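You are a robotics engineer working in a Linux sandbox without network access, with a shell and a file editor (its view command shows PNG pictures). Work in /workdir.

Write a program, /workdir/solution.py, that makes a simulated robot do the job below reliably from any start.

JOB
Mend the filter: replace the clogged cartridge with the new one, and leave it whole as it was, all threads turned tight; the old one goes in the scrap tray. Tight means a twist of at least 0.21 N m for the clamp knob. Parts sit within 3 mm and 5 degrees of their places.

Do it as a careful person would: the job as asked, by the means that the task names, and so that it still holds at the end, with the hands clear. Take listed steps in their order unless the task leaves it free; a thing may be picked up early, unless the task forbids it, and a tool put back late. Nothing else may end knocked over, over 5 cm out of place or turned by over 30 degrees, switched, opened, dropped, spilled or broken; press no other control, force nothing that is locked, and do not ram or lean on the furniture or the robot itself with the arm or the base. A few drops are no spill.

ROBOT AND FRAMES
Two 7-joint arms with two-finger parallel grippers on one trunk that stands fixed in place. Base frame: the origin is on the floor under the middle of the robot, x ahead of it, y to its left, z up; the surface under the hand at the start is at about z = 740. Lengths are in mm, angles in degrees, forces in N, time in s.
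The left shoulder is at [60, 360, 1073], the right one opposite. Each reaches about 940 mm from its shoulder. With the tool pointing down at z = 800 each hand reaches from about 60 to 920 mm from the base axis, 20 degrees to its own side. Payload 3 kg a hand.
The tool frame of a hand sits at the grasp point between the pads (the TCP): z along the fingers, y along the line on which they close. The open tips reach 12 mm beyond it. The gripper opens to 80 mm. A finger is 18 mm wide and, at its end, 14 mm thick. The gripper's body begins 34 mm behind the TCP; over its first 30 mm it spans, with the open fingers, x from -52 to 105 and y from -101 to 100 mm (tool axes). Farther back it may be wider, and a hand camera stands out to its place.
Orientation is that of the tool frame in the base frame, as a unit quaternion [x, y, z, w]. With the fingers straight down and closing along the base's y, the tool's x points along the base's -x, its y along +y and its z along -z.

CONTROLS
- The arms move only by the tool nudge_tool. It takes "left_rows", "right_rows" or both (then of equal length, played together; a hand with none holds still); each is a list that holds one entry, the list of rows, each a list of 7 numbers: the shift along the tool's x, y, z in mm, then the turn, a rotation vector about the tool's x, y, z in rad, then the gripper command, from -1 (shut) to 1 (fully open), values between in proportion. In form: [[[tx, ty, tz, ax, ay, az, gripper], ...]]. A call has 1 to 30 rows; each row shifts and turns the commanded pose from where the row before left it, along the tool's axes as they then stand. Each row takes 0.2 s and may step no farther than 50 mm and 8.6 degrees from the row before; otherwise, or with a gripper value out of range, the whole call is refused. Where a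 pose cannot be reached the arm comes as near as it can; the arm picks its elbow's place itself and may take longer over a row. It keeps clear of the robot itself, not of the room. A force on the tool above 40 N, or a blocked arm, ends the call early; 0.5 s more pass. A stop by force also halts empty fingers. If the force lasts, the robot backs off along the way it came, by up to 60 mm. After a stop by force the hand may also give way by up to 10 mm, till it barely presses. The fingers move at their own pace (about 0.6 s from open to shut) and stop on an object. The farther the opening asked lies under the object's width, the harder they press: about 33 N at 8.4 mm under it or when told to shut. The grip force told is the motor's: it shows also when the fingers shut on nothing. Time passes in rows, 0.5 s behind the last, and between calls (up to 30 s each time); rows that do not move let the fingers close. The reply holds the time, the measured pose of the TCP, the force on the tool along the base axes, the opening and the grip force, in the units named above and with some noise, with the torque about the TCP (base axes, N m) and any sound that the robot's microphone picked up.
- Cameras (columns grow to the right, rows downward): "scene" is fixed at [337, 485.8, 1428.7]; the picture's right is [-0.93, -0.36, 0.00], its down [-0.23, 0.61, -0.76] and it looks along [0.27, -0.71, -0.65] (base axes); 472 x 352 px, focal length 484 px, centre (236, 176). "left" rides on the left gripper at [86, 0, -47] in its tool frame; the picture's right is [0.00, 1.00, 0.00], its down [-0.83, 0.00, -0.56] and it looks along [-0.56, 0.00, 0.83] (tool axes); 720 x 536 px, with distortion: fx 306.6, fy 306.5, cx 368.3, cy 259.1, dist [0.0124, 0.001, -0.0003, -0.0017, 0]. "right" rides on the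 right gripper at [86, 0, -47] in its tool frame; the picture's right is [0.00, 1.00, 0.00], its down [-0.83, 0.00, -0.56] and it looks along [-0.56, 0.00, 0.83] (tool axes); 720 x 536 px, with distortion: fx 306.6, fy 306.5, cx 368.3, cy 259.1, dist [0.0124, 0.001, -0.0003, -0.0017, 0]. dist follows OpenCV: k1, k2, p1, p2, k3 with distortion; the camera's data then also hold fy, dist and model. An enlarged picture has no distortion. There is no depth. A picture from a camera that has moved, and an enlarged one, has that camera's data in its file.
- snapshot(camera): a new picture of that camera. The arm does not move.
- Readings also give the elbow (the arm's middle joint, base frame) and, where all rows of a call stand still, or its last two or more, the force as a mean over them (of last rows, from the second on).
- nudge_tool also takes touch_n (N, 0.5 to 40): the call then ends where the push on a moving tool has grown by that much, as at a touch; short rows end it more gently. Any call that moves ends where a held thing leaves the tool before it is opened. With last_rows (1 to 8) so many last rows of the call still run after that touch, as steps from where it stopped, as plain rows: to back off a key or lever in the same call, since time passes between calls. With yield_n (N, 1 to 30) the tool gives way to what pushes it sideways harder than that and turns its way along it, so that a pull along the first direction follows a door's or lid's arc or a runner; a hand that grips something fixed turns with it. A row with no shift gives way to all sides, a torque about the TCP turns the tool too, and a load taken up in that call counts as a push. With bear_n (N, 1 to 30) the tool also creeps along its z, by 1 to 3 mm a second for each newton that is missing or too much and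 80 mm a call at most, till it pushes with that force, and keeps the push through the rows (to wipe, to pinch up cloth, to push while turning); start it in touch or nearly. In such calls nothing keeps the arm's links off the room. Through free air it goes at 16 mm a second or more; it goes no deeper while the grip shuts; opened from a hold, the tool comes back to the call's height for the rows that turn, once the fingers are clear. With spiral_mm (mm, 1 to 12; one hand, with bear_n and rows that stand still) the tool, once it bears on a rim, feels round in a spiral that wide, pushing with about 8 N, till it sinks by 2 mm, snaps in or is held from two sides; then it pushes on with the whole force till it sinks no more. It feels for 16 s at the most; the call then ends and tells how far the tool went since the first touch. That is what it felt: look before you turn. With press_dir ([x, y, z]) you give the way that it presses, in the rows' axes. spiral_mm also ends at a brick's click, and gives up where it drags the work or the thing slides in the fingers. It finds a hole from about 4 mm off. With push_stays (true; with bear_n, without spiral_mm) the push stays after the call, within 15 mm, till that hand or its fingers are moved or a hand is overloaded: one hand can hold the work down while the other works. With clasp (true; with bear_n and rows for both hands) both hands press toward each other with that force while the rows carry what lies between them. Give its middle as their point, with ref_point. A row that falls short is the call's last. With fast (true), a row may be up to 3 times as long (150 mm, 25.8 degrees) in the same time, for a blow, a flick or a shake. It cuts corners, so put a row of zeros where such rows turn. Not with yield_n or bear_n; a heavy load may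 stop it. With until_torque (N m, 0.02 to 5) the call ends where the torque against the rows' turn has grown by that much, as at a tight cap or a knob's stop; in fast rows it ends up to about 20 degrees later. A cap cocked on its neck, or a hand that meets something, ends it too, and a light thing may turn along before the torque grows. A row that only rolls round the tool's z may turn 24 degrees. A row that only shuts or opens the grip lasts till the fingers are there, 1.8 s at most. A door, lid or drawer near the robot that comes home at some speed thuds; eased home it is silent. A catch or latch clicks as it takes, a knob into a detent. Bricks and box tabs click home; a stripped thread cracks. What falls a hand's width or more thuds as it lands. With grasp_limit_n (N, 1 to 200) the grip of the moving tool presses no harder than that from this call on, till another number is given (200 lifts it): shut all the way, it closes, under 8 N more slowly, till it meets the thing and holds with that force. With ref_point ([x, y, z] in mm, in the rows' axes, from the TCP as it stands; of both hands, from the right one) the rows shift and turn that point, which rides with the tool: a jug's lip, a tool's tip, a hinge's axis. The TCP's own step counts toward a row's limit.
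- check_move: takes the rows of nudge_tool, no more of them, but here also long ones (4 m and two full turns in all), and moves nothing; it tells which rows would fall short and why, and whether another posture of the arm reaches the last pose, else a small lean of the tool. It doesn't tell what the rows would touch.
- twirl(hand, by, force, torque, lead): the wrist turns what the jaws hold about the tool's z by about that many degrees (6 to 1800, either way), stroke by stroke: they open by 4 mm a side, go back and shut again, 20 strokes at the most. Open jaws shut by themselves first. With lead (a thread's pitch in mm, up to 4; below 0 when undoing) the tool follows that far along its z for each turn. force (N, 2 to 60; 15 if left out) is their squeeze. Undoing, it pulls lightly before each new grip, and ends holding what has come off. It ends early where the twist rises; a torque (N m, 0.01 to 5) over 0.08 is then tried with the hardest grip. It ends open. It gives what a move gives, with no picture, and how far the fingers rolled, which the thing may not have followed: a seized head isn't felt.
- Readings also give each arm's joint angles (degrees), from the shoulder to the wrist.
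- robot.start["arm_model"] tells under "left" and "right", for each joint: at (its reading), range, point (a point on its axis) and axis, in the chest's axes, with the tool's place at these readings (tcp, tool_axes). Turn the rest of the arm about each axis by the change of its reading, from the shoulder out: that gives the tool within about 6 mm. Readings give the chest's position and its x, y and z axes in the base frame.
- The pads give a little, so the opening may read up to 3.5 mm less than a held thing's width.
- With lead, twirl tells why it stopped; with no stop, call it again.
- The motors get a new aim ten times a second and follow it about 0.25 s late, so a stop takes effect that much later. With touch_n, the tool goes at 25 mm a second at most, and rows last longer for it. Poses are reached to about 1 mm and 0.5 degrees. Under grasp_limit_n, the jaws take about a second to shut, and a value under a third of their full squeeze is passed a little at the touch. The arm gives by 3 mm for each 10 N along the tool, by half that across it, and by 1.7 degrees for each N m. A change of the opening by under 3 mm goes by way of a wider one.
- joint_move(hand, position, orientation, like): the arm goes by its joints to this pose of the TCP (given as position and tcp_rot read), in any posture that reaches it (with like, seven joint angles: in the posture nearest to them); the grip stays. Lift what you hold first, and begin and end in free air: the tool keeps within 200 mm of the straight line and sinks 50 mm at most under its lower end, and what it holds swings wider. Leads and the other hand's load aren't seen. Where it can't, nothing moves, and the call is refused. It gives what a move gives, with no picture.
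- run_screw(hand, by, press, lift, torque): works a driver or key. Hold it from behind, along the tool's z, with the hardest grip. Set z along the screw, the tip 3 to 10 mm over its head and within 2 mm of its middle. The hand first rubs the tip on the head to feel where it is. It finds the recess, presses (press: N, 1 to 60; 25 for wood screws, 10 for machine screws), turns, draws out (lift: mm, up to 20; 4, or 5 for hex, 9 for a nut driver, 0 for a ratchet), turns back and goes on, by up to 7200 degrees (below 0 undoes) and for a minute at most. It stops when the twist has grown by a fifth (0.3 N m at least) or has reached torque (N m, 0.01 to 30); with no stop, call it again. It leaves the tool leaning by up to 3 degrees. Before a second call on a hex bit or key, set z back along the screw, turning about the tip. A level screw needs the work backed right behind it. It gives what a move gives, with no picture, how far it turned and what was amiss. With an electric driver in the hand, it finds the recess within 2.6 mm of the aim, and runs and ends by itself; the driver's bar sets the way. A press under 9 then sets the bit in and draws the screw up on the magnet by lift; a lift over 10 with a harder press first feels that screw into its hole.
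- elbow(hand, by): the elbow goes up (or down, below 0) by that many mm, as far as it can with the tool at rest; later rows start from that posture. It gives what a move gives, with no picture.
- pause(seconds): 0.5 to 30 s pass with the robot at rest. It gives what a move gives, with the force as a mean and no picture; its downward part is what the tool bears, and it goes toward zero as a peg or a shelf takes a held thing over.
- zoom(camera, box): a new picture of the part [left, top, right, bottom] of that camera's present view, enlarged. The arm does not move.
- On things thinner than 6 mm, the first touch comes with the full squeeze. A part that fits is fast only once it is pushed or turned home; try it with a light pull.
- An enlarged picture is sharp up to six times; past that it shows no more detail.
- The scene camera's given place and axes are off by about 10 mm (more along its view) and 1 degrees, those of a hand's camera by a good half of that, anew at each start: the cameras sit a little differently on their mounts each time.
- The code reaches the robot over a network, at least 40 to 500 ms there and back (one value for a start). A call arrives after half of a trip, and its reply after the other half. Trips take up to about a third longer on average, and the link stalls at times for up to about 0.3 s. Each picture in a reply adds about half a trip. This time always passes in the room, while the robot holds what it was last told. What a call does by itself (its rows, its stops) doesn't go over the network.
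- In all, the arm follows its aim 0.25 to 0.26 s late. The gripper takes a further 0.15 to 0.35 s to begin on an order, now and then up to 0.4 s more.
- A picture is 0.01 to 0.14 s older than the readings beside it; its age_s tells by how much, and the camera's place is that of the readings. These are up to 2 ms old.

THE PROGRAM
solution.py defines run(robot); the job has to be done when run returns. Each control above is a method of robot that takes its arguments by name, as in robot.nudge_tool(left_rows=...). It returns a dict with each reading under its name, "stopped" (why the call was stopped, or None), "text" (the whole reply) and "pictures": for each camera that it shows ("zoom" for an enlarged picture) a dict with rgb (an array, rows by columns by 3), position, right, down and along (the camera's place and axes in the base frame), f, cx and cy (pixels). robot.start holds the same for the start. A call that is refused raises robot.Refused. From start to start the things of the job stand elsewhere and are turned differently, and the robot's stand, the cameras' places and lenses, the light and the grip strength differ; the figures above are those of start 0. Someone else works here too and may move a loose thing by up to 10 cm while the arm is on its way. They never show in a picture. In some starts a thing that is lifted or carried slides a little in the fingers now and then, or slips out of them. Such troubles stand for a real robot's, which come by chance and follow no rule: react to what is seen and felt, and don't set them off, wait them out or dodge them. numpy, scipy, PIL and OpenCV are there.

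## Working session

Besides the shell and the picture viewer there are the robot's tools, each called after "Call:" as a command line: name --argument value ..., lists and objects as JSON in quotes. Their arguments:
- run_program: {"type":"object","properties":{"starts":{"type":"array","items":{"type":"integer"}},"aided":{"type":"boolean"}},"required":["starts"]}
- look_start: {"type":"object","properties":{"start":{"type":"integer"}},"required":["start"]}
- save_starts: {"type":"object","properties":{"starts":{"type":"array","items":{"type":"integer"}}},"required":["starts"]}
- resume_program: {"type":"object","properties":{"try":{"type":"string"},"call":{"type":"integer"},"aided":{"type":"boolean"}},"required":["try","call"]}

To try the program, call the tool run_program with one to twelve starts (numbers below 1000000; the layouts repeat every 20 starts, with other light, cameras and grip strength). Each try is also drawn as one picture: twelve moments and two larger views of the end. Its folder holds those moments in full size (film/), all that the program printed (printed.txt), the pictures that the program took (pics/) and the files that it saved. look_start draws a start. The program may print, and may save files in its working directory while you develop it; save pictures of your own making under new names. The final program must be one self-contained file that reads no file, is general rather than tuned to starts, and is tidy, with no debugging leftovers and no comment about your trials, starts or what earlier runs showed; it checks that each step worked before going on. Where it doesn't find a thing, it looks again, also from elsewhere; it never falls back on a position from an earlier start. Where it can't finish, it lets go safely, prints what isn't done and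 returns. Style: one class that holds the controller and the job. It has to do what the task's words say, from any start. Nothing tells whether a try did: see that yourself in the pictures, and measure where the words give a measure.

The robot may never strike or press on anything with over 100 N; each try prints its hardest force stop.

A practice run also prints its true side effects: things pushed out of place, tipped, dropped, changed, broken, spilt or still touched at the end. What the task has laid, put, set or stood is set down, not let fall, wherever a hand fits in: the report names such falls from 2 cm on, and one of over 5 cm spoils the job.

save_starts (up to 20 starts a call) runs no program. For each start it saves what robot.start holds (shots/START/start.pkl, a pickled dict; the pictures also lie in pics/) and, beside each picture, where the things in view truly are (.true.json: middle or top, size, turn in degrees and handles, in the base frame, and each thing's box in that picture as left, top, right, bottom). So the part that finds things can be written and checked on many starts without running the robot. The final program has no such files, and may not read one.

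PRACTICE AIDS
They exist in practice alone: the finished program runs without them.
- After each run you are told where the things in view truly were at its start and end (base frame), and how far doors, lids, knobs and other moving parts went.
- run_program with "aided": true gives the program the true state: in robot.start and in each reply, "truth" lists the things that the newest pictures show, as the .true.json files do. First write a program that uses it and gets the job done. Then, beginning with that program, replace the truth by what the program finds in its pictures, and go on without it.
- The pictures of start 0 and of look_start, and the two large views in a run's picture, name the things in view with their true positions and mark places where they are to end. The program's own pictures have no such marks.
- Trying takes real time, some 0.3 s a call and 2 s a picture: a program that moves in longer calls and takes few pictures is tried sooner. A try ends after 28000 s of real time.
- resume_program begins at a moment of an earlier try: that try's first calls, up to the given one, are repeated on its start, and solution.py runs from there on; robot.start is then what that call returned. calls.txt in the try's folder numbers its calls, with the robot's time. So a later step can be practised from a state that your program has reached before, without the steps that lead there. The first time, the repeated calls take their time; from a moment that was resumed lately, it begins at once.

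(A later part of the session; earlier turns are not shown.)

```bash
cd /workdir; ls; ls dev; wc -l dev/final.py; sed -n 1,420p dev/final.py
```

```text
dev
pics
runs
shots
solution.py
start0
aided.py
base.py
base2.py
cal.py
cal13.pkl
cal16.pkl
core.py
data.py
exp1.py
exp2.py
final.py
final_v0.py
final_v1.py
final_v2.py
hm.py
kin.py
lg.sh
m.png
m2.png
mk.sh
mont.py
off.py
off2.py
off3.py
off4.py
off5.py
off6.py
off7.py
old_aided_solution.py
ov.py
ov_left0.png
ov_left1.png
ov_right0.png
ov_right1.png
ov_scene0.png
ov_scene1.png
plan1.py
res.py
rr.py
short.sh
t1.py
t2.py
t3.py
t4.py
t5.py
t6.py
t7.py
t8.py
t9.py
vis.py
wrap.py
1344 dev/final.py
"""Mend the oil mist filter: swap its clogged cartridge for the new one.

Knob, hood, plate and cartridge come off the filter's rod one by one and go back in the
opposite order. The filter stands loose, so one hand holds it while the other turns the knob.
Parts are found by their colours and measured by fitting their outlines to the pictures of
the hand cameras. Lengths are in mm, angles in degrees, forces in N, torques in N m.
"""

import contextlib
import itertools

import cv2
import numpy as np
from scipy import ndimage
from scipy.optimize import least_squares
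from scipy.spatial.transform import Rotation

SIDE = {"left": 1, "right": -1}
UP = np.array([0.0, 0.0, 1.0])
TABLE = 740.0
SHOULDER = np.array([60.0, 360.0, 1073.0])
REACH = 765.0                   # of a hand that points down, seen from above
ARM = 708.0                     # from the shoulder to the wrist, nearly stretched
WRIST, CRANK = 207.0, 88.0      # the wrist lies so far behind the TCP and beside the tool's axis
CLEAR = TABLE + 185.0           # fingertips and loads pass over the filter at this height
HIGH = TABLE + 295.0            # and over everything else at this one
PITCH, STROKE = 1.0, 240.0      # of the rod's thread, and of the wrist
TIGHT = 0.36
TRIES = 10                      # for each step
TRAY_HALF, TRAY_FLOOR, TRAY_RIM = 60.0, 4.0, 28.0

# Every part is round about its own z, which starts at its foot.
#   solids: (radius, from, to)         rims: sharp edges (radius, height[, depth of six lobes])
#   seat: its foot's height on the filter, entry: the height from which it is a close fit
#   grip: the TCP's height over its foot, width: what the jaws read on it
#   lies: the tilts at which it can come to lie, holds: (height, width) of slanting grips
CARTRIDGE = dict(solids=[(20.6, 0, 60)], rims=[(20.8, 0), (20.8, 55.6), (20.9, 60), (12, 60)],
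                 seat=55, entry=70, grip=67, width=40.5,
                 lies=[90], holds=[(42, 40), (30, 40), (18, 40), (54, 40), (6, 40)])
PARTS = {
    "base": dict(solids=[(44.4, 0, 6.5), (19.5, 6.5, 40), (32.8, 40, 54), (24.5, 54, 62),
                         (3, 62, 154)],
                 rims=[(44.3, 0), (44.5, 6.5), (32.6, 40), (32.8, 54), (24.6, 55), (24.5, 62),
                       (2.8, 154)],
                 seat=0, width=65, colours=["grey"]),
    "old": dict(CARTRIDGE, colours=["brown", "grey"]),
    "new": dict(CARTRIDGE, colours=["grey"]),
    "plate": dict(solids=[(21.4, 0, 3.7), (9, 3.7, 22)],
                  rims=[(21.3, 0), (21.4, 3.7), (9, 4), (9, 22), (3.5, 22)],
                  seat=115, entry=159, grip=20, width=17.5, colours=["brass"],
                  lies=[125, 180], holds=[(2, 43), (26, 17.5)]),
    "hood": dict(solids=[(29, 0, 88)], rims=[(29, 0), (29, 88), (3.6, 88)],
                 seat=55, entry=75, grip=73, width=57, colours=["blue"],
                 lies=[90], holds=[(74, 57), (44, 57), (14, 57), (82, 57), (6, 57)]),
    "knob": dict(solids=[(9, 0, 15), (15.2, 15, 27.5)],
                 rims=[(8.8, 0), (16.4, 15.5, 1), (16.5, 26.2, 1), (14.6, 28, 1)],
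                 seat=143, entry=159, grip=24, width=32.5, colours=["black"],
                 lies=[64, 90, 180], holds=[(21, 32.5)]),
}
THREAD = 6.0                    # the loose knob rests this far over its seat
SLOTS = 71.0                    # the height of the ring of slots in the hood

# Bounds on the logarithms of brightness, blue over red and green over both, less the bench's.
COLOURS = {
    "bench": ((-0.8, -0.14, -0.06), (0.45, 0.16, 0.06)),
    "grey": ((-9, -0.5, -0.09), (9, -0.1, 0.06)),
    "black": ((-9, -0.5, -0.09), (-0.15, -0.06, 0.06)),
    "blue": ((-9, 0.2, -0.15), (9, 9, 0.15)),
    "brass": ((-9, -9, 0.08), (9, -0.5, 9)),
    "brown": ((-9, -9, -0.4), (-0.3, -0.4, 0.25)),
    "red": ((-1.0, -9, -9), (9, -0.45, -0.14)),
}

# Poses (x, y, z, yaw, tilt) of the left hand; those of the right are their mirror images.
REST = (420, 400, 1150, 0, 0)
LOOKOUTS = [(480, 170, 1120, 0, 0), (560, 60, 1070, 55, 0), (500, 130, 1090, -5, -25),
            (560, 230, 1080, -80, 15), (620, 120, 1060, -140, 0)]
HOLD_TILT = -82.0               # of the hand that holds the base
TILTS = np.arange(-50, 31, 5)   # at which a hand can work just over the bench
UPRIGHT = ((0, 0),)             # stances (added yaw, tilt) at a place: now, and maybe later

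CELL = 5.0
GRID = np.stack(np.meshgrid(np.arange(200, 1000, CELL), np.arange(-700, 700, CELL), [0.0],
                            indexing="ij"), axis=-1)[:, :, 0]


class FilterMender:
    """A step that goes wrong raises RuntimeError; the hands then let go and it is tried anew."""

    def __init__(self, robot):
        self.robot = robot
        self.state = robot.start
        self.aim = {hand: self.pose(hand) for hand in SIDE}
        self.opening = {hand: 80.0 for hand in SIDE}
        self.mounting = {hand: np.zeros(6) for hand in SIDE}
        self.bench_tone = {hand: np.zeros(3) for hand in SIDE}
        self.bench = self.room = None   # maps: distance to the bench's edge, to foreign things
        self.tray = None                # its middle and axes
        self.things = {}                # name: foot and axes
        self.stack = []                 # the parts on the filter, from below
        self.hand = "left"              # the hand at work
        self.held = None                # name, foot and axes in the tool's frame
        self.astray = set()             # things that have yet to be seen in their places
        self.helper = None              # the hand at the base and its way back
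        self.failed = []                # hands and poses to which a move went wrong

    # ------------------------------------------------------------------ geometry

    @staticmethod
    def unit(vectors):
        return vectors / (np.linalg.norm(vectors, axis=-1, keepdims=True) + 1e-12)

    @staticmethod
    def apart(points, point):
        """Distances as seen from above."""
        return np.linalg.norm(points[..., :2] - point[:2], axis=-1)

    @staticmethod
    def level(bearing):
        """Level unit vectors at these bearings."""
        angle = np.radians(bearing)
        return np.stack([np.cos(angle), np.sin(angle), np.zeros_like(angle)], axis=-1)

    @staticmethod
    def bearing(vector):
        return np.degrees(np.arctan2(vector[1], vector[0]))

    @staticmethod
    def wrap(angle):
        return (angle + 180) % 360 - 180

    @staticmethod
    def turn(vector):
        return Rotation.from_rotvec(vector, degrees=True).as_matrix()

    @staticmethod
    def frame(yaw, tilt=0.0):
        """Tool axes: the fingers lean by tilt toward the bearing yaw, away from the camera."""
        return Rotation.from_euler("ZY", [yaw, 180 - tilt], degrees=True).as_matrix()

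    @staticmethod
    def angles(axes):
        return np.degrees([np.arctan2(-axes[0, 1], axes[1, 1]),
                           np.arctan2(-axes[2, 0], -axes[2, 2])])

    @staticmethod
    def from_shoulder(hand, point):
        return point[..., :3] - SHOULDER * [1, SIDE[hand], 1]

    def azimuth(self, hand, point):
        return self.bearing(self.from_shoulder(hand, point))

    def reaches(self, hand, points):
        return self.apart(self.from_shoulder(hand, points), UP) < REACH

    @staticmethod
    def other(hand):
        return "right" if hand == "left" else "left"

    @staticmethod
    def upright(axes):
        return axes[2, 2] > 0.9

    @staticmethod
    def sag(name, axes):
        """How far a part that is turned like this reaches down from its foot."""
        return max(radius * np.hypot(*axes[:2, 2]) - height * axes[2, 2]
                   for radius, height, *_ in PARTS[name]["rims"])

    @staticmethod
    def reverse(name, foot, axes):
        """The pose of a part that is turned end for end."""
        return foot + PARTS[name]["solids"][-1][2] * axes[:, 2], axes * [1, -1, -1]

    def middle_yaw(self, hand, point, tilt=0.0):
        """The yaw at which the wrist is in the middle of its range."""
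        return self.azimuth(hand, point) + SIDE[hand] * (120 if tilt < -60 else -45)

    # ------------------------------------------------------------------ arms

    def call(self, name, **arguments):
        try:
            reply = getattr(self.robot, name)(**arguments)
        except self.robot.Refused as refusal:
            raise RuntimeError(f"{name} was refused: {refusal}") from refusal
        if "left_position" in reply:
            self.state = reply
        return reply

    def read(self, hand, name):
        return np.array(self.state[f"{hand}_{name}"], float)

    def pose(self, hand):
        axes = Rotation.from_quat(self.read(hand, "tcp_rot")).as_matrix()
        return self.read(hand, "position"), axes

    def play(self, hand, rows, **options):
        """Run rows of shift, turn and opening. Tell whether a touch or a twist ended them."""
        for first in range(0, len(rows), 30):
            batch = np.array(rows[first:first + 30], float)
            self.opening[hand] = batch[-1, 6]
            batch[:, 6] = np.clip(batch[:, 6] / 40 - 1, -1, 1)
            reply = self.call("nudge_tool", **{hand + "_rows": [batch.tolist()]}, **options)
            point, axes = self.aim[hand]
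            for row in batch:
                point, axes = point + axes @ row[:3], axes @ self.turn(np.degrees(row[3:6]))
            self.aim[hand] = point, axes
            stopped, short = reply["stopped"], "out of reach" in reply["text"]
            if stopped or short or "bear_n" in options:
                self.aim[hand] = self.pose(hand)
            if short:
                raise RuntimeError(f"the {hand} hand can't reach")
            if stopped and "asked" not in stopped:
                raise RuntimeError(f"the {hand} hand was stopped: {stopped}")
            if stopped:
                return True
        return False

    def waypoints(self, hand, start, end, step, turn):
        """Poses (x, y, z, yaw, tilt) from start to end that keep the wrist within its range."""
        ends = np.array([start, end], float)
        for pose in ends:
            middle = self.middle_yaw(hand, pose, pose[4])
            pose[3] = middle + self.wrap(pose[3] - middle)
        way = ends[1] - ends[0]
        count = max(np.linalg.norm(way[:3]) / step, np.linalg.norm(way[3:]) / turn)
        return np.linspace(*ends, int(count) + 2)[1:]

    def rows(self, hand, poses):
        (point, axes), rows = self.aim[hand], []
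        for pose in poses:
            turned = self.frame(*pose[3:])
            rows.append(np.r_[axes.T @ (pose[:3] - point),
                              Rotation.from_matrix(axes.T @ turned).as_rotvec(),
                              self.opening[hand]])
            point, axes = pose[:3], turned
        return rows

    def aimed(self, hand):
        return np.r_[self.aim[hand][0], self.angles(self.aim[hand][1])]

    def move(self, hand, pose, step=40.0, **options):
        """Go straight to a point or a pose. Tell whether a touch ended the move."""
        if np.linalg.norm(self.aim[hand][0] - self.pose(hand)[0]) > 7:
            self.aim[hand] = self.pose(hand)
        start = self.aimed(hand)
        poses = self.waypoints(hand, start, np.r_[pose, start[len(pose):]], step, 7.5)
        self.failed.append((hand, poses[-1]))
        touched = self.play(hand, self.rows(hand, [*poses, poses[-1], poses[-1]]), **options)
        self.failed.pop()
        return touched

    def feel(self, hand, pose, step=5.0):
        """Move slowly where nothing ought to be in the way."""
        touched = self.move(hand, pose, step, touch_n=4)
        if touched and np.linalg.norm(self.pose(hand)[0] - pose[:3]) > 2.5:
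            self.failed.append((hand, np.r_[pose, self.aimed(hand)[len(pose):]]))
            raise RuntimeError(f"something is in the {hand} hand's way")

    def failures(self, hand, pose):
        """How often a move to about this place and yaw has gone wrong."""
        return sum(hand == each and self.apart(pose, aim) < 25
                   and abs(self.wrap(pose[3] - aim[3])) < 16 for each, aim in self.failed)

    def over(self, hand, height):
        return np.r_[self.aim[hand][0][:2], height]

    def settle(self, hand, point, tolerance=0.35):
        """Correct the aim till the tool truly stands over the point."""
        for _ in range(5):
            error = point - self.pose(hand)[0]
            if np.hypot(*error[:2]) < tolerance:
                break
            self.move(hand, self.aim[hand][0] + error * [0.8, 0.8, 0.5], step=3)

    def jaws(self, hand, opening):
        self.play(hand, [np.r_[np.zeros(6), min(opening, 80)]])

    def grip(self, hand, name, width=None):
        self.jaws(hand, 0)
        if abs(self.read(hand, "width") - (width or PARTS[name]["width"])) > 4:
            raise RuntimeError(f"the {hand} hand missed the {name}")

    def roll(self, angle, step, opening=0.0, lead=0.0):
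        """Rows that turn the tool about its z, clockwise as seen from behind."""
        count = int(abs(angle) / step) + 1
        return [[0, 0, lead * angle / 360 / count, 0, 0, np.radians(angle / count), opening]] * count

    def go_high(self, hand, pose):
        """Go to one of the poses over the whole bench."""
        pose = np.array(pose) * [1, SIDE[hand], 1, SIDE[hand], 1]
        if self.aim[hand][0][2] < HIGH:
            self.move(hand, self.over(hand, HIGH + 25))
        if np.abs(self.aimed(hand) - pose).max() > 5:
            self.move(hand, pose)

    def rest(self, hand):
        """Get a hand out of the way, and its arm into the first posture if it has wound up."""
        first = np.array(self.robot.start[f"{hand}_joint angles"], float)
        try:
            self.go_high(hand, REST)
            wound_up = np.abs(self.read(hand, "joint angles") - first)[:5].max() > 80
        except RuntimeError:
            if self.pose(hand)[0][2] < HIGH:
                raise
            wound_up = True
        if wound_up:
            self.call("joint_move", hand=hand, position=[REST[0], SIDE[hand] * REST[1], REST[2]],
                      orientation=Rotation.from_matrix(self.frame(0)).as_quat().tolist(),
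                      like=first.tolist())
            self.aim[hand] = self.pose(hand)

    def work_with(self, hand):
        self.rest(self.other(hand))
        self.hand = hand

    def travel(self, point, yaw, tilt=0.0):
        """Cross to above the point, hand straight down, at a height that clears everything."""
        hand, start = self.hand, self.aimed(self.hand)
        body = self.body(self.read(hand, "width"))
        lowest = CLEAR + max(12, np.linalg.norm(self.held[1]) if self.held else 0)
        lowest += max(abs(tilt), abs(start[4])) / 3
        for height in np.arange(lowest, HIGH + 45, 20):
            risen = np.r_[start[:2], max(start[2], height), start[3:]]
            corners = [risen, [*risen[:4], 0], [*point[:2], height, yaw, 0]]
            if all(self.clearance(body, pose) > 8
                   for pose in self.waypoints(hand, *corners[1:], 30, 20)[:-1]):
                break
        for corner in (*corners, [*point[:2], height, yaw, tilt], [*point[:2], lowest, yaw, tilt]):
            way = corner - self.aimed(hand)
            if max(*np.abs(way[:3]), *np.abs(self.wrap(way[3:]))) > 1:
                self.move(hand, corner, 20 if self.held else 40)

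    # ------------------------------------------------------------------ pictures

    def snap(self, hand):
        picture = self.call("snapshot", camera=hand)["pictures"][hand]
        axes = np.c_[picture["right"], picture["down"], picture["along"]]
        # OpenCV puts the middles of pixels on whole numbers.
        lens = np.array([[picture["f"], 0, picture["cx"] - 0.5],
                         [0, picture.get("fy", picture["f"]), picture["cy"] - 0.5], [0, 0, 1]])
        return dict(hand=hand, tool=self.pose(hand), width=self.read(hand, "width"),
                    eye=np.array(picture["position"], float),
                    axes=Rotation.from_matrix(axes).as_matrix(), lens=lens,
                    dist=np.array(picture.get("dist", np.zeros(5)), float),
                    rgb=np.array(picture["rgb"], np.uint8))

    def develop(self, shot):
        """A view from the camera's true place: no distortion, and the gripper blanked out."""
        mounting, lens, rgb = self.mounting[shot["hand"]], shot["lens"], shot["rgb"]
        view = dict(hand=shot["hand"], lens=lens, eye=shot["eye"] + shot["axes"] @ mounting[:3],
                    axes=shot["axes"] @ self.turn(mounting[3:]))
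        pieces = [[(x, y, -33) for x in (-22, 22) for y in (-101, 101)]]
        for side, corners in itertools.product((-1, 1), (
                [(0, 13), (16, 13), (0, -11), (24, -11)],
                [(5, -11), (24, -11), (18, -34), (46, -34)])):
            pieces.append([(x, side * (shot["width"] / 2 + out), z)
                           for x in (-10.5, 10.5) for out, z in corners])
        gripper = np.zeros(rgb.shape[:2], np.uint8)
        for piece in pieces:
            pixels = self.project(view, shot["tool"][0] + piece @ shot["tool"][1].T)
            cv2.fillConvexPoly(gripper, cv2.convexHull(pixels.astype(np.int32)), 1)
        red, green, blue = cv2.split(np.log(np.float32(cv2.medianBlur(rgb, 5)) + 8))
        images = dict(rgb=cv2.GaussianBlur(np.float32(rgb), (0, 0), 0.7),
                      tone=cv2.merge([(red + green + blue) / 3, blue - red,
                                      green - (red + blue) / 2]))
        maps = cv2.initUndistortRectifyMap(lens, shot["dist"], None, lens, rgb.shape[1::-1],
                                           cv2.CV_32FC1)
        for key, image in images.items():
            view[key] = cv2.remap(image, *maps, cv2.INTER_LINEAR, borderValue=(np.nan,) * 3)
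            view[key][gripper > 0] = np.nan
        return view

    def look(self, hand):
        """Take a view; what the hand holds is measured in it."""
        view = self.develop(self.snap(hand))
        if self.held and hand == self.hand:
            self.measure_load(view)
        return view

    @staticmethod
    def project(view, points):
        seen = (points - view["eye"]) @ view["axes"]
        flat = seen[..., :2] / np.maximum(seen[..., 2:], 1e-3)
        return flat * view["lens"].diagonal()[:2] + view["lens"][:2, 2]

    @staticmethod
    def sample(image, pixels):
        """The image's values at these places; NaN outside it."""
        flat = np.clip(pixels.reshape(-1, 2), -9, 9999).astype(np.float32)
        block = np.pad(flat, ((0, 1000 - len(flat) % 1000), (0, 0))).reshape(-1, 1000, 2)
        values = cv2.remap(image, block, None, cv2.INTER_LINEAR, borderValue=(np.nan,) * 3)
        return values.reshape(-1, 3)[:len(flat)].reshape(*pixels.shape[:-1], 3)

    def votes(self, views, points, colours):
        """For each point: in how many views it has one of the colours, and in how many it shows."""
        hits, shown = np.zeros((2, *points.shape[:-1]))
        for view in views:
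            tone = self.sample(view["tone"], self.project(view, points))
            tone -= self.bench_tone[view["hand"]]
            hits += np.any([((tone > COLOURS[colour][0]) & (tone < COLOURS[colour][1])).all(-1)
                            for colour in colours], axis=0)
            shown += np.isfinite(tone[..., 0])
        return hits, shown

    def calibrate(self, shots):
        """Find how the cameras truly sit: rays to the same feature have to meet."""
        sift = cv2.SIFT_create(2500, contrastThreshold=0.015, enable_precise_upscale=True)
        features = {}
        for index, shot in enumerate(shots):
            keys, marks = sift.detectAndCompute(cv2.cvtColor(shot["rgb"], cv2.COLOR_RGB2GRAY), None)
            if len(keys) > 10:
                pixels = np.array([[key.pt] for key in keys])
                flat = cv2.undistortPoints(pixels, shot["lens"], shot["dist"])[:, 0]
                features[index] = (self.unit(np.c_[flat, np.ones(len(flat))]),
                                   np.sqrt(marks / marks.sum(1, keepdims=True)))
        pairs, rays = [], []
        for i, j in itertools.combinations(features, 2):
            likeness = features[i][1] @ features[j][1].T
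            match = likeness.argmax(1)
```

```bash
cd /workdir; sed -n 420,900p dev/final.py
```

```text
            match = likeness.argmax(1)
            second, best = np.partition(likeness, -2, axis=1)[:, -2:].T
            sure = (likeness.argmax(0)[match] == np.arange(len(match))) & (1 - best < 0.7 * (1 - second))
            pairs += [(i, j)] * sure.sum()
            rays += list(np.stack([features[i][0][sure], features[j][0][match[sure]]], axis=1))
        if len(pairs) < 200:
            raise RuntimeError("the pictures show too little to calibrate the cameras")
        pairs, rays = np.array(pairs), np.array(rays)
        camera = [list(SIDE).index(shot["hand"]) for shot in shots]
        eyes, axes = (np.array([shot[key] for shot in shots]) for key in ("eye", "axes"))

        def misses(mountings):
            """By how many pixels the rays miss each other, and whether at a likely distance."""
            each = mountings.reshape(2, 6)[camera]
            eye = eyes + np.einsum("nij,nj->ni", axes, each[:, :3])
            a, b = np.einsum("nkij,nkj->kni", (axes @ self.turn(each[:, 3:]))[pairs], rays)
            line, normal = eye[pairs[:, 1]] - eye[pairs[:, 0]], np.cross(a, b)
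            across = np.array([np.cross(line, a), np.cross(line, b)])
            depth = (across * normal).sum(2) / ((normal ** 2).sum(1) + 1e-12)
            miss = (line * normal).sum(1) / np.sqrt((across ** 2).sum((0, 2)) + 1e-12)
            return miss * shots[0]["lens"][0, 0], ((depth > 120) & (depth < 1200)).all(0)

        mountings = np.zeros(12)
        for gate in (12, 4, 1.5, 1):
            miss, likely = misses(mountings)
            used = likely & (np.abs(miss) < gate)
            if used.sum() < 150:
                raise RuntimeError("the pictures don't agree")
            mountings = least_squares(lambda x, used=used: misses(x)[0][used], mountings,
                                      loss="cauchy", f_scale=gate / 4).x
        self.mounting = dict(zip(SIDE, mountings.reshape(2, 6)))

    # ------------------------------------------------------------------ outlines

    def outline(self, name, foot, axes, eye):
        """Points along a part's rims and flanks as seen from the eye, with their tangents."""
        x, y, _ = (eye - foot) @ axes
        points, tangents = [], []
        for radius, height, *lobes in PARTS[name]["rims"]:
            bearings = np.linspace(0, 360, max(16, int(radius * np.pi)), endpoint=False)
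            radii = radius + sum(lobes) * np.cos(np.radians(6 * bearings))
            rim = radii[:, None] * self.level(bearings) + height * UP
            points.append(rim)
            tangents.append(self.unit(np.roll(rim, -1, 0) - np.roll(rim, 1, 0)))
        for radius, low, high in PARTS[name]["solids"][:1 if name == "knob" else None]:
            if np.hypot(x, y) > radius:
                heights = np.arange(low + 1, high, 2)[:, None]
                for side in (-1, 1):
                    bearing = np.arctan2(y, x) + side * np.arccos(radius / np.hypot(x, y))
                    points.append(radius * self.level(np.degrees(bearing)) + heights * UP)
                    tangents.append(np.tile(UP, (len(heights), 1)))
        return foot + np.vstack(points) @ axes.T, np.vstack(tangents) @ axes.T

    @staticmethod
    def hidden(points, eye, things):
        behind = np.zeros(len(points), bool)
        for name, (foot, axes) in things.items():
            start, ray = (points - foot) @ axes, (eye - points) @ axes + 1e-9
            nearest = -(start * ray)[:, :2].sum(1) / (ray[:, :2] ** 2).sum(1)
            for radius, low, high in PARTS[name]["solids"]:
                faces = (np.array([[low + 0.3], [high - 0.3]]) - start[:, 2]) / ray[:, 2]
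                enter, leave = np.sort(np.clip(faces, 0, 1), axis=0)
                passing = start + np.clip(nearest, enter, leave)[:, None] * ray
                behind |= (leave > enter) & (np.hypot(*passing[:, :2].T) < radius - 0.3)
        return behind

    def edges(self, view, group, moves, pivot, reach):
        """Across each visible outline point: the pixels that each move shifts it by, and the
        picture's contrast at each pixel within reach."""
        points, tangents = map(np.vstack, zip(*[self.outline(name, *pose, view["eye"])
                                                for name, pose in group.items()]))
        pixels = self.project(view, points)
        shown = np.isfinite(self.sample(view["rgb"], pixels)[:, 0])
        shown &= ~self.hidden(points, view["eye"], {**self.things, **group})
        points, tangents, pixels = points[shown], tangents[shown], pixels[shown]
        along = self.unit(self.project(view, points + 0.1 * tangents) - pixels)
        across = along[:, ::-1] * [1, -1]
        shifts = moves[:, None, :3] + np.cross(np.radians(moves[:, None, 3:]), points - pivot)
        slopes = ((self.project(view, points + shifts / 100) - pixels) * across).sum(2).T * 100
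        lines = pixels[:, None] + np.arange(-reach - 1, reach + 2)[:, None] * across[:, None]
        lines = np.mean([self.sample(view["rgb"], lines + k * along[:, None])
                         for k in range(-2, 3)], axis=0)
        light = np.nansum(lines, axis=(1, 2)) / (np.isfinite(lines).sum((1, 2)) + 1) + 10
        contrast = np.linalg.norm(lines[:, 2:] - lines[:, :-2], axis=2) / light[:, None]
        return slopes, np.nan_to_num(contrast)

    @staticmethod
    def moves(shift=(0, 0, 0), turn=(0, 0, 0), axes=np.eye(3)):
        """The ways in which a fit may shift and turn a thing, each as far as it may go."""
        both = np.diag([*shift, *turn]) @ np.kron(np.eye(2), axes.T)
        return both[both.any(axis=1)]

    def fit(self, views, group, moves):
        """Move a group of parts till their outlines lie on edges: first the best of a grid of
        moves, then least squares. Give the group and the share of its outline that is borne out."""
        foot, axes = next(iter(group.values()))
        pivot, amounts = foot + 20 * axes[:, 2], np.zeros(len(moves))

        def moved():
            shift, turn = (amounts @ moves)[:3], self.turn((amounts @ moves)[3:])
            return {name: (pivot + shift + turn @ (foot - pivot), turn @ axes)
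                    for name, (foot, axes) in group.items()}

        def measure(reach):
            slopes, contrast = map(np.vstack, zip(*[
                self.edges(view, moved(), moves, pivot + (amounts @ moves)[:3], reach)
                for view in views]))
            peaks = contrast == ndimage.maximum_filter1d(contrast, 3, axis=1)
            return slopes, contrast, peaks * contrast / (contrast + 0.12)

        count = {1: 41, 2: 31, 3: 15, 6: 5}.get(len(moves), 7)
        grid = np.array(list(itertools.product(np.linspace(-1, 1, count), repeat=len(moves))))
        slopes = measure(1)[0]
        for span in (1.0, 0.3):
            if len(slopes) < 30:
                return group, 0.0
            size = span * np.percentile(np.linalg.norm(slopes, axis=1), 80)
            reach, slack = int(min(1.3 * size + 4, 120)), max(1.5, 2 * size / count)
            slopes, _, peaks = measure(reach)
            near = np.arange(-int(slack), int(slack) + 1)[None] / slack
            field = np.maximum(ndimage.grey_dilation(peaks, structure=-0.7 * near ** 2), 0)
            field = np.pad(field - field.mean(1, keepdims=True), ((0, 0), (1, 1)))
            some = np.arange(0, len(slopes), len(slopes) // 700 + 1)
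            offsets = np.rint(span * grid @ slopes[some].T).astype(int)
            score = field[some, np.clip(offsets + reach + 1, 0, 2 * reach + 2)].sum(1)
            score -= 0.02 * len(some) * ((amounts + span * grid) ** 2).sum(1)
            amounts = amounts + span * grid[score.argmax()]
        for slack in (1.5, 0.8, 0.6):
            slopes, contrast, peaks = measure(4)
            if len(slopes) < 30:
                return group, 0.0
            each = np.arange(len(slopes))
            best = (peaks[:, 1:-1] / (1 + np.arange(-3, 4) ** 2 / 4)).argmax(1) + 1
            before, top, after = (contrast[each, best + k] for k in (-1, 0, 1))
            bend = np.minimum(before - 2 * top + after, -1e-6)
            offsets = best - 4 + np.clip((before - after) / (2 * bend), -0.5, 0.5)
            change = np.zeros(len(moves))
            for _ in range(5):
                weights = peaks[each, best] ** 2 / (1 + ((offsets - slopes @ change) / slack) ** 2)
                change = np.linalg.solve((slopes.T * weights) @ slopes + 4 * np.eye(len(moves)),
                                         (slopes.T * weights) @ offsets - 4 * amounts)
            amounts = amounts + change
        borne_out = (np.abs(offsets - slopes @ change) < 1.2) & (peaks[each, best] > 0.4)
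        return moved(), borne_out.mean()

    def insides(self, name, foot, axes):
        """Points within a part."""
        points = [0.75 * radius * self.level(bearing) + (low + share * (high - low)) * UP
                  for radius, low, high in PARTS[name]["solids"][:3]
                  for share in (0.2, 0.8) for bearing in np.arange(0, 360, 45) + 40 * share]
        return foot + np.array(points) @ axes.T

    def match(self, views, group, moves, strict=False):
        """Fit a group and check its colours. Give the group, and its merit or 0 if it isn't there."""
        if list(group) == ["knob"]:
            foot, axes = group["knob"]
            moves = np.vstack([moves, self.moves(turn=(0, 0, 12), axes=axes)])
            fits = [self.fit(views, {"knob": (foot, axes @ self.turn(spin * UP))}, moves)
                    for spin in (0, 20, 40)]
            group, share = max(fits, key=lambda fit: fit[1])
        else:
            group, share = self.fit(views, group, moves)
        coloured = self.coloured(views, group, strict)
        if strict:
            there = share > (0.55 if "base" in group else 0.68) and coloured > 0.75
        else:
            there = share > (0.42 if coloured > 0.55 else 0.7)
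        return group, share * (0.5 + coloured) * there

    def coloured(self, views, group, whole):
        """The share of a group that has its colours; of what shows, or of most of the whole."""
        hits = shown = probes = 0
        for (name, pose), view in itertools.product(group.items(), views):
            points, others = self.insides(name, *pose), {**self.things, **group}
            del others[name]
            points = points[~self.hidden(points, view["eye"], others)]
            more = self.votes([view], points, PARTS[name]["colours"])
            hits, shown, probes = hits + more[0].sum(), shown + more[1].sum(), probes + len(points)
        return hits / max(shown, 8, 0.75 * whole * probes / len(views))

    # ------------------------------------------------------------------ finding things

    def floor(self, point):
        """The height on which a thing stands at this point."""
        inside = self.tray and np.abs((point - self.tray[0]) @ self.tray[1])[:2].max() < TRAY_HALF
        return TABLE + (TRAY_FLOOR if inside else 0)

    def blobs(self, views, group):
        """Where a group that is given at x = y = 0 would have its colours: (score, group) each."""
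        names = ["hood"] if "hood" in group else group
        inside = np.vstack([self.insides(name, *group[name]) for name in names])
        colours = {colour for name in names for colour in PARTS[name]["colours"]}
        radius = max(self.apart(self.insides(name, *group[name]), UP).max() for name in group)
        around = (1.3 * radius + 15) * self.level(np.arange(0, 360, 30)) + TABLE * UP
        if self.room is None:
            open_cells = self.bench > -70
        else:
            last_seen = self.things[next(iter(group))][0]
            open_cells = (self.bench > 5) & (self.apart(GRID, last_seen) < 400)
        for name, (foot, _) in self.things.items():
            if name not in group and name not in self.astray and foot[2] < TABLE + 50:
                open_cells &= self.apart(GRID, foot) > 25
        score = np.zeros(open_cells.shape)
        for points, hues, weight in ((inside, colours, 1.0), (around, ["bench", "red"], 0.5)):
            hits, shown = self.votes(views, GRID[open_cells][:, None] + points, hues)
            score[open_cells] += weight * hits.sum(1) / (shown.sum(1) + len(points) / 2)
        score = ndimage.gaussian_filter(score, 0.7)
        peaks = (score == ndimage.maximum_filter(score, 7)) & (score > 0.45)
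        return [(value, {name: (foot + cell + (self.floor(cell) - TABLE) * UP, axes)
                         for name, (foot, axes) in group.items()})
                for value, cell in zip(score[peaks], GRID[peaks])]

    def group(self, name):
        """A part, or the whole filter if the part is on it."""
        names = ["base", *self.stack] if name == "base" or name in self.stack else [name]
        return {each: self.things[each] for each in names}

    def note(self, name, fits):
        """Keep the best of these fits. Tell whether it shows the part at all."""
        group, merit = max(fits, key=lambda fit: fit[1], default=(None, 0))
        if merit:
            self.things.update(group)
            self.astray.discard(name)
        return merit > 0

    def detect(self, name, views):
        """Search the views for a part that stands, or for the filter. Tell whether it shows."""
        group = self.group(name)
        shift = TABLE * UP - next(iter(group.values()))[0]
        blobs = self.blobs(views, {each: (foot + shift, np.eye(3))
                                   for each, (foot, _) in group.items()})
        return self.note(name, [self.match(views, group, self.moves((14, 14, 0)), strict=True)
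                                for _, group in sorted(blobs, key=lambda blob: -blob[0])[:6]])

    def detect_fallen(self, name, views):
        """Search the views for a part that may stand, lie, lean or hang on the rod."""
        part, blobs = PARTS[name], []
        for tilt in (0, *part["lies"]):
            for bearing in range(0, 360, 30) if tilt % 180 else [0]:
                axes = self.turn(tilt * self.level(bearing))
                foot = (TABLE + self.sag(name, axes)) * UP
                foot -= axes[:, 2] * [1, 1, 0] * part["solids"][-1][2] / 2
                blobs += self.blobs(views, {name: (foot, axes)})
        guesses = [self.fit(views, group, self.moves((12, 12, 0), (0, 0, 20)))
                   for _, group in sorted(blobs, key=lambda blob: -blob[0])[:30]]
        for height in np.arange(part["seat"], 160, 12):
            group = {name: (self.things["base"][0] + height * UP, np.eye(3))}
            if self.coloured(views, group, True) > 0.5:
                guesses.append(self.fit(views, group, self.moves((14, 14, 7), (14, 14, 0))))
        fits = [self.match(views, group, self.moves((4, 4, 4), (12, 12, 0), group[name][1]), True)
                for group, _ in sorted(guesses, key=lambda guess: -guess[1])[:6]]
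        if not self.note(name, fits):
            return False
        if name == "hood" and self.hood_reversed(views):
            self.things[name] = self.reverse(name, *self.things[name])
        foot, axes = self.things[name]
        if axes[2, 2] > 0.99 and abs(foot[2] - self.floor(foot)) < 4:
            self.things[name] = np.r_[foot[:2], self.floor(foot)], np.eye(3)
        return True

    def hood_reversed(self, views):
        """The hood has the same outline either way round. Tell whether its slots show at its foot."""
        (foot, axes), ((radius, _, length),) = self.things["hood"], PARTS["hood"]["solids"]
        outward = self.level(np.arange(0, 360, 4)) @ axes.T
        rings = foot + radius * outward + np.array([[[SLOTS]], [[length - SLOTS]]]) * axes[:, 2]
        stripes = np.zeros(2)
        for view in views:
            light = np.log(self.sample(view["rgb"], self.project(view, rings)).sum(2) + 20)
            change = np.abs(2 * light - np.roll(light, 3, axis=1) - np.roll(light, -3, axis=1))
            shown = np.isfinite(change) & ((self.unit(view["eye"] - rings) * outward).sum(2) > 0.5)
            shown &= [~self.hidden(ring, view["eye"], self.things) for ring in rings]
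            stripes += change[:, shown.all(0)].sum(1)
        return stripes[1] > 1.15 * stripes[0]

    def locate(self, name, views):
        """Find a part in the views, where it was or else round there. Tell whether it shows."""
        standing = self.upright(self.things[name][1])
        moves = self.moves((10, 10, 0), (0, 0, 0 if standing else 15))
        return (self.note(name, [self.match(views, self.group(name), moves)])
                or standing and self.detect(name, views))

    def locate_tray(self, views):
        hits, shown = self.votes(views, GRID + (TABLE + TRAY_RIM - 4) * UP, ["red"])
        red = ndimage.binary_closing((hits > shown / 2) & (self.bench > -90), iterations=2)
        labels, count = ndimage.label(ndimage.binary_opening(red))
        for label in range(1, count + 1):
            middle, sides, turn = cv2.minAreaRect(np.float32(GRID[labels == label][:, :2]))
            if np.abs(np.array(sides) + CELL - 2 * TRAY_HALF).max() < 22:
                self.tray = np.r_[middle, TABLE], self.turn(turn * UP)
                return True
        return False

    def lookouts(self, hand):
        self.work_with(hand)
        for lookout in LOOKOUTS:
            self.go_high(hand, lookout)
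            yield self.snap(hand)

    def search(self, name):
        """Look over the bench with one hand, and if need be with the other, for a thing."""
        for hand in (self.hand, self.other(self.hand)):
            views = [self.develop(shot) for shot in self.lookouts(hand)]
            for some in (views, views[:2], views[2:4], views[3:]):
                if (self.locate_tray(some) if name == "tray" else
                        self.detect(name, some) if name == "base" else
                        self.detect_fallen(name, some)):
                    return
        raise RuntimeError(f"the {name} is nowhere to be seen")

    def sight(self, name, hand):
        """Look at a part or the filter, and tell how far it is from where it was thought to be."""
        foot = self.things[name][0]
        if not self.locate(name, [self.look(hand)]):
            self.astray.add("base" if name in self.stack else name)
            raise RuntimeError(f"the {name} isn't where it was")
        return self.apart(self.things[name][0], foot)

    def on_rod(self, name, height):
        """Look whether a part sits on the filter at this height, and note it in the stack if so."""
        view = self.look(self.hand)
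        stack, self.stack = self.stack, [each for each in self.stack if each != name]
        self.things[name] = self.things["base"][0] + height * UP, np.eye(3)
        self.locate("base", [view])
        place = self.things["base"][0] + height * UP
        group, merit = self.match([view], {name: (place, np.eye(3))}, self.moves((3, 3, 4)))
        there = merit > 0 and np.abs(group[name][0] - place).max() < 2.5
        if there:
            self.things[name] = np.r_[group[name][0][:2], place[2]], group[name][1]
            self.astray.discard(name)
        self.stack = [*self.stack, name] if there else stack
        return there

    def measure_load(self, view):
        """Measure where the held part sits in the fingers, in which it may have slid."""
        name, foot, axes = self.held
        point, tool = self.pose(self.hand)
        group = {name: (point + tool @ foot, tool @ axes)}
        group, _ = self.fit([view], group, self.moves((0, 0, 28)))
        group, merit = self.match([view], group, self.moves((4, 3, 5), axes=tool))
        if not merit:
            raise RuntimeError(f"the {name} doesn't sit in the fingers as it should")
        self.things.update(group)
        self.held = name, tool.T @ (group[name][0] - point), tool.T @ group[name][1]

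    def survey(self):
        """Calibrate the cameras, find the filter, the cartridge and the tray, and map the bench."""
        shots = [shot for hand in SIDE for shot in self.lookouts(hand)]
        self.calibrate(shots)
        views = [self.develop(shot) for shot in shots]
        self.map_bench(views)
        self.stack, self.things = ["old", "plate", "hood", "knob"], {}
        for names in (["base", *self.stack], ["new"]):
            self.things.update({name: (PARTS[name]["seat"] * UP, np.eye(3)) for name in names})
            subsets = (views, views[5:], views[:5], *([view] for view in views))
            if not any(self.detect(names[0], some) for some in subsets):
                raise RuntimeError(f"the {names[0]} is nowhere to be seen")
        if not self.locate_tray(views):
            self.search("tray")
        self.map_room()

    # ------------------------------------------------------------------ room to move

    @staticmethod
    def distances(cells):
        """Distance to the edge of a region, negative outside it."""
        return CELL * (ndimage.distance_transform_edt(cells) - ndimage.distance_transform_edt(~cells))

    @staticmethod
    def on_map(distances, points):
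        index = np.rint((points[..., :2] - GRID[0, 0, :2]) / CELL).astype(int)
        index = np.clip(index, 0, np.array(distances.shape) - 1)
        return distances[index[..., 0], index[..., 1]]

    def map_bench(self, views):
        """Learn the bench's colour in each camera, and map where the bench lies bare."""
        top = GRID + TABLE * UP
        ahead = top[(np.abs(GRID[..., 0] - 570) < 90) & (np.abs(GRID[..., 1]) < 300)]
        for hand in SIDE:
            tones = np.vstack([self.sample(view["tone"], self.project(view, ahead))
                               for view in views if view["hand"] == hand])
            tones = tones[np.isfinite(tones[:, 0])]
            tone = np.median(tones, axis=0)
            for _ in range(5):
                unlike = np.linalg.norm((tones - tone) * [0.2, 1, 1], axis=1)
                tone = tones[unlike <= max(0.12, unlike.min())].mean(0)
            self.bench_tone[hand] = tone
        hits, shown = self.votes(views, top, ["bench"])
        bare = ndimage.binary_closing((hits >= 2) & (hits > 0.3 * shown), iterations=2)
        labels, _ = ndimage.label(ndimage.binary_opening(bare, iterations=3))
        self.bench = self.distances(labels == np.bincount(labels.ravel(), labels.ravel() > 0).argmax())

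    def map_room(self):
        """Add to the bench the places of the job's things, and the open air before it."""
        bare = (self.bench > 0) | (np.abs((GRID - self.tray[0]) @ self.tray[1])[..., :2].max(2) < 80)
        for name in ("base", "new"):
            bare |= self.apart(GRID, self.things[name][0]) < PARTS[name]["solids"][0][0] + 15
        bare = ndimage.binary_closing(bare, iterations=2)
        hull = np.zeros(bare.shape, np.uint8)
        cv2.fillConvexPoly(hull, cv2.convexHull(cv2.findNonZero(np.uint8(bare))), 1)
        front = hull.argmax(0)
        near = hull.any(0) & (front < np.median(front[hull.any(0)]) + 12)
        before = near & (np.arange(len(hull))[:, None] < front + 5)
        # Narrow bays are only things with the bench's colour on them.
        self.room = self.distances(self.distances(self.distances(bare | before) > 35) > -35)
        self.bench = self.distances(bare & (self.room > 0))

    def body(self, opening):
        """Balls (x, y, z, radius) in the tool's frame that stand for the hand and the wrist."""
        balls = [(x, side * (opening / 2 + out), z, 0) for x in (-9, 9) for side in (-1, 1)
                 for out, z in ((0, 12), (14, 12), (22, -10), (40, -34))]
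        for box in ([(-22, 22), (-101, 101), (-34, -34)], [(-32, 32), (-101, 101), (-112, -64)],
                    [(-53, -53), (-45, 45), (-89, -51)], [(73, 109), (-14, 14), (-80, -54)]):
            sides = [np.linspace(low, high, int((high - low) / 17 + 1.9)) for low, high in box]
            balls += [(*corner, 0) for corner in itertools.product(*sides)]
        return np.array(balls + [(0, 0, -125, 45), (0, 0, -165, 48), (0, 0, -WRIST, 55)])

    def clearance(self, body, pose, ignore=()):
        """The least distance from a body at this pose to the things on and about the bench."""
        points = pose[:3] + body[:, :3] @ self.frame(*pose[3:]).T
        square = np.abs((points - self.tray[0]) @ self.tray[1])[:, :2].max(1)
        gaps = [(np.abs(square - TRAY_HALF + 8) - 9, points[:, 2] - TABLE - TRAY_RIM)]
        for name, (foot, axes) in self.things.items():
            if name not in ignore and not (self.held and name == self.held[0]):
                x, y, z = ((points - foot) @ axes).T
                gaps += [(np.hypot(x, y) - radius, np.maximum(low - z, z - high))
                         for radius, low, high in PARTS[name]["solids"]]
        gaps = np.array(gaps)
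        known = np.linalg.norm(np.maximum(gaps, 0), axis=1) + np.minimum(gaps.max(1), 0)
        # Tall foreign things stand back from the edges of their feet and their tables.
        foreign = self.on_map(self.room, points) + np.clip((points[:, 2] - TABLE) / 3, 0, 60)
        foreign = np.maximum(foreign, points[:, 2] - HIGH + 20)
        return (np.minimum(known.min(0), foreign) - body[:, 3]).min()

    def room_at(self, hand, body, pose, ignore=()):
        """The clearance on the way down to a pose; less if the arm may not get there."""
        axes = self.frame(*pose[3:])
        wrist = self.from_shoulder(hand, pose) - WRIST * axes[:, 2] + np.array([[0], [200]]) * UP
        x, y, z = (wrist @ axes).T
        out_of_reach = (np.hypot(np.hypot(x, y) - CRANK, z).max() > ARM
                        or abs(self.wrap(pose[3] - self.middle_yaw(hand, pose))) > 150)
        swept = np.vstack([body + np.r_[up * axes[2], 0] for up in (0, 35, 70)])
        room = min(self.clearance(swept, pose, ignore), 30)
        return room - 15 * self.failures(hand, pose) - 100 * out_of_reach

    def best_yaw(self, point, name, stances=UPRIGHT):
        """The yaw with most room for a grip on the part at this point, and that room."""
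        body, ignore = self.body(PARTS[name]["width"] + 18), [name]
        if self.on_filter(point):
            ignore += ["base", *self.stack]
        rooms = []
        for yaw in self.middle_yaw(self.hand, point) + np.arange(-135, 136, 15):
            needed, *wished = [self.room_at(self.hand, body, np.r_[point, yaw + more, tilt], ignore)
                               for more, tilt in stances]
            rooms.append((yaw, min([needed, *np.maximum(wished, 4)])))
        return max(rooms, key=lambda room: room[1] - 0.03 * abs(room[0]))

    def free_spot(self, hands, stances=UPRIGHT, keep_off=()):
        """A roomy place for the held part, near the filter and in reach of these hands."""
        (name, foot, _), cells = self.held, GRID[::3, ::3].reshape(-1, 3)
        room = np.minimum(self.on_map(self.bench, cells),
                          np.abs((cells - self.tray[0]) @ self.tray[1])[:, :2].max(1) - TRAY_HALF)
        discs = [(place + height * axes[:, 2], radius)
                 for each, (place, axes) in self.things.items() if each != name
                 for radius, *heights in PARTS[each]["solids"] for height in heights]
        for middle, radius in (*discs, *keep_off):
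            room = np.minimum(room, self.apart(cells, middle) - radius)
        foot = self.frame(0, stances[0][1]) @ foot
        room -= np.hypot(max(solid[0] for solid in PARTS[name]["solids"]), self.apart(foot, UP))
        merit = np.minimum(room, 60) - 0.12 * self.apart(cells, self.things["base"][0])
        usable = (room > 15) & np.all([self.reaches(hand, cells + [15, 0, 0])
                                       for hand in hands], axis=0)
        if not usable.any():
            raise RuntimeError(f"there is no room to put the {name} down")
        order = np.argsort(-merit[usable])[:90:3]
        spots = cells[usable][order] + TABLE * UP
        gaps = [self.best_yaw(spot + max(20, -foot[2]) * UP, name, stances)[1] for spot in spots]
        return spots[np.argmax(merit[usable][order] + 2 * np.minimum(gaps, 25))]

    # ------------------------------------------------------------------ moving parts

    def on_filter(self, point):
```

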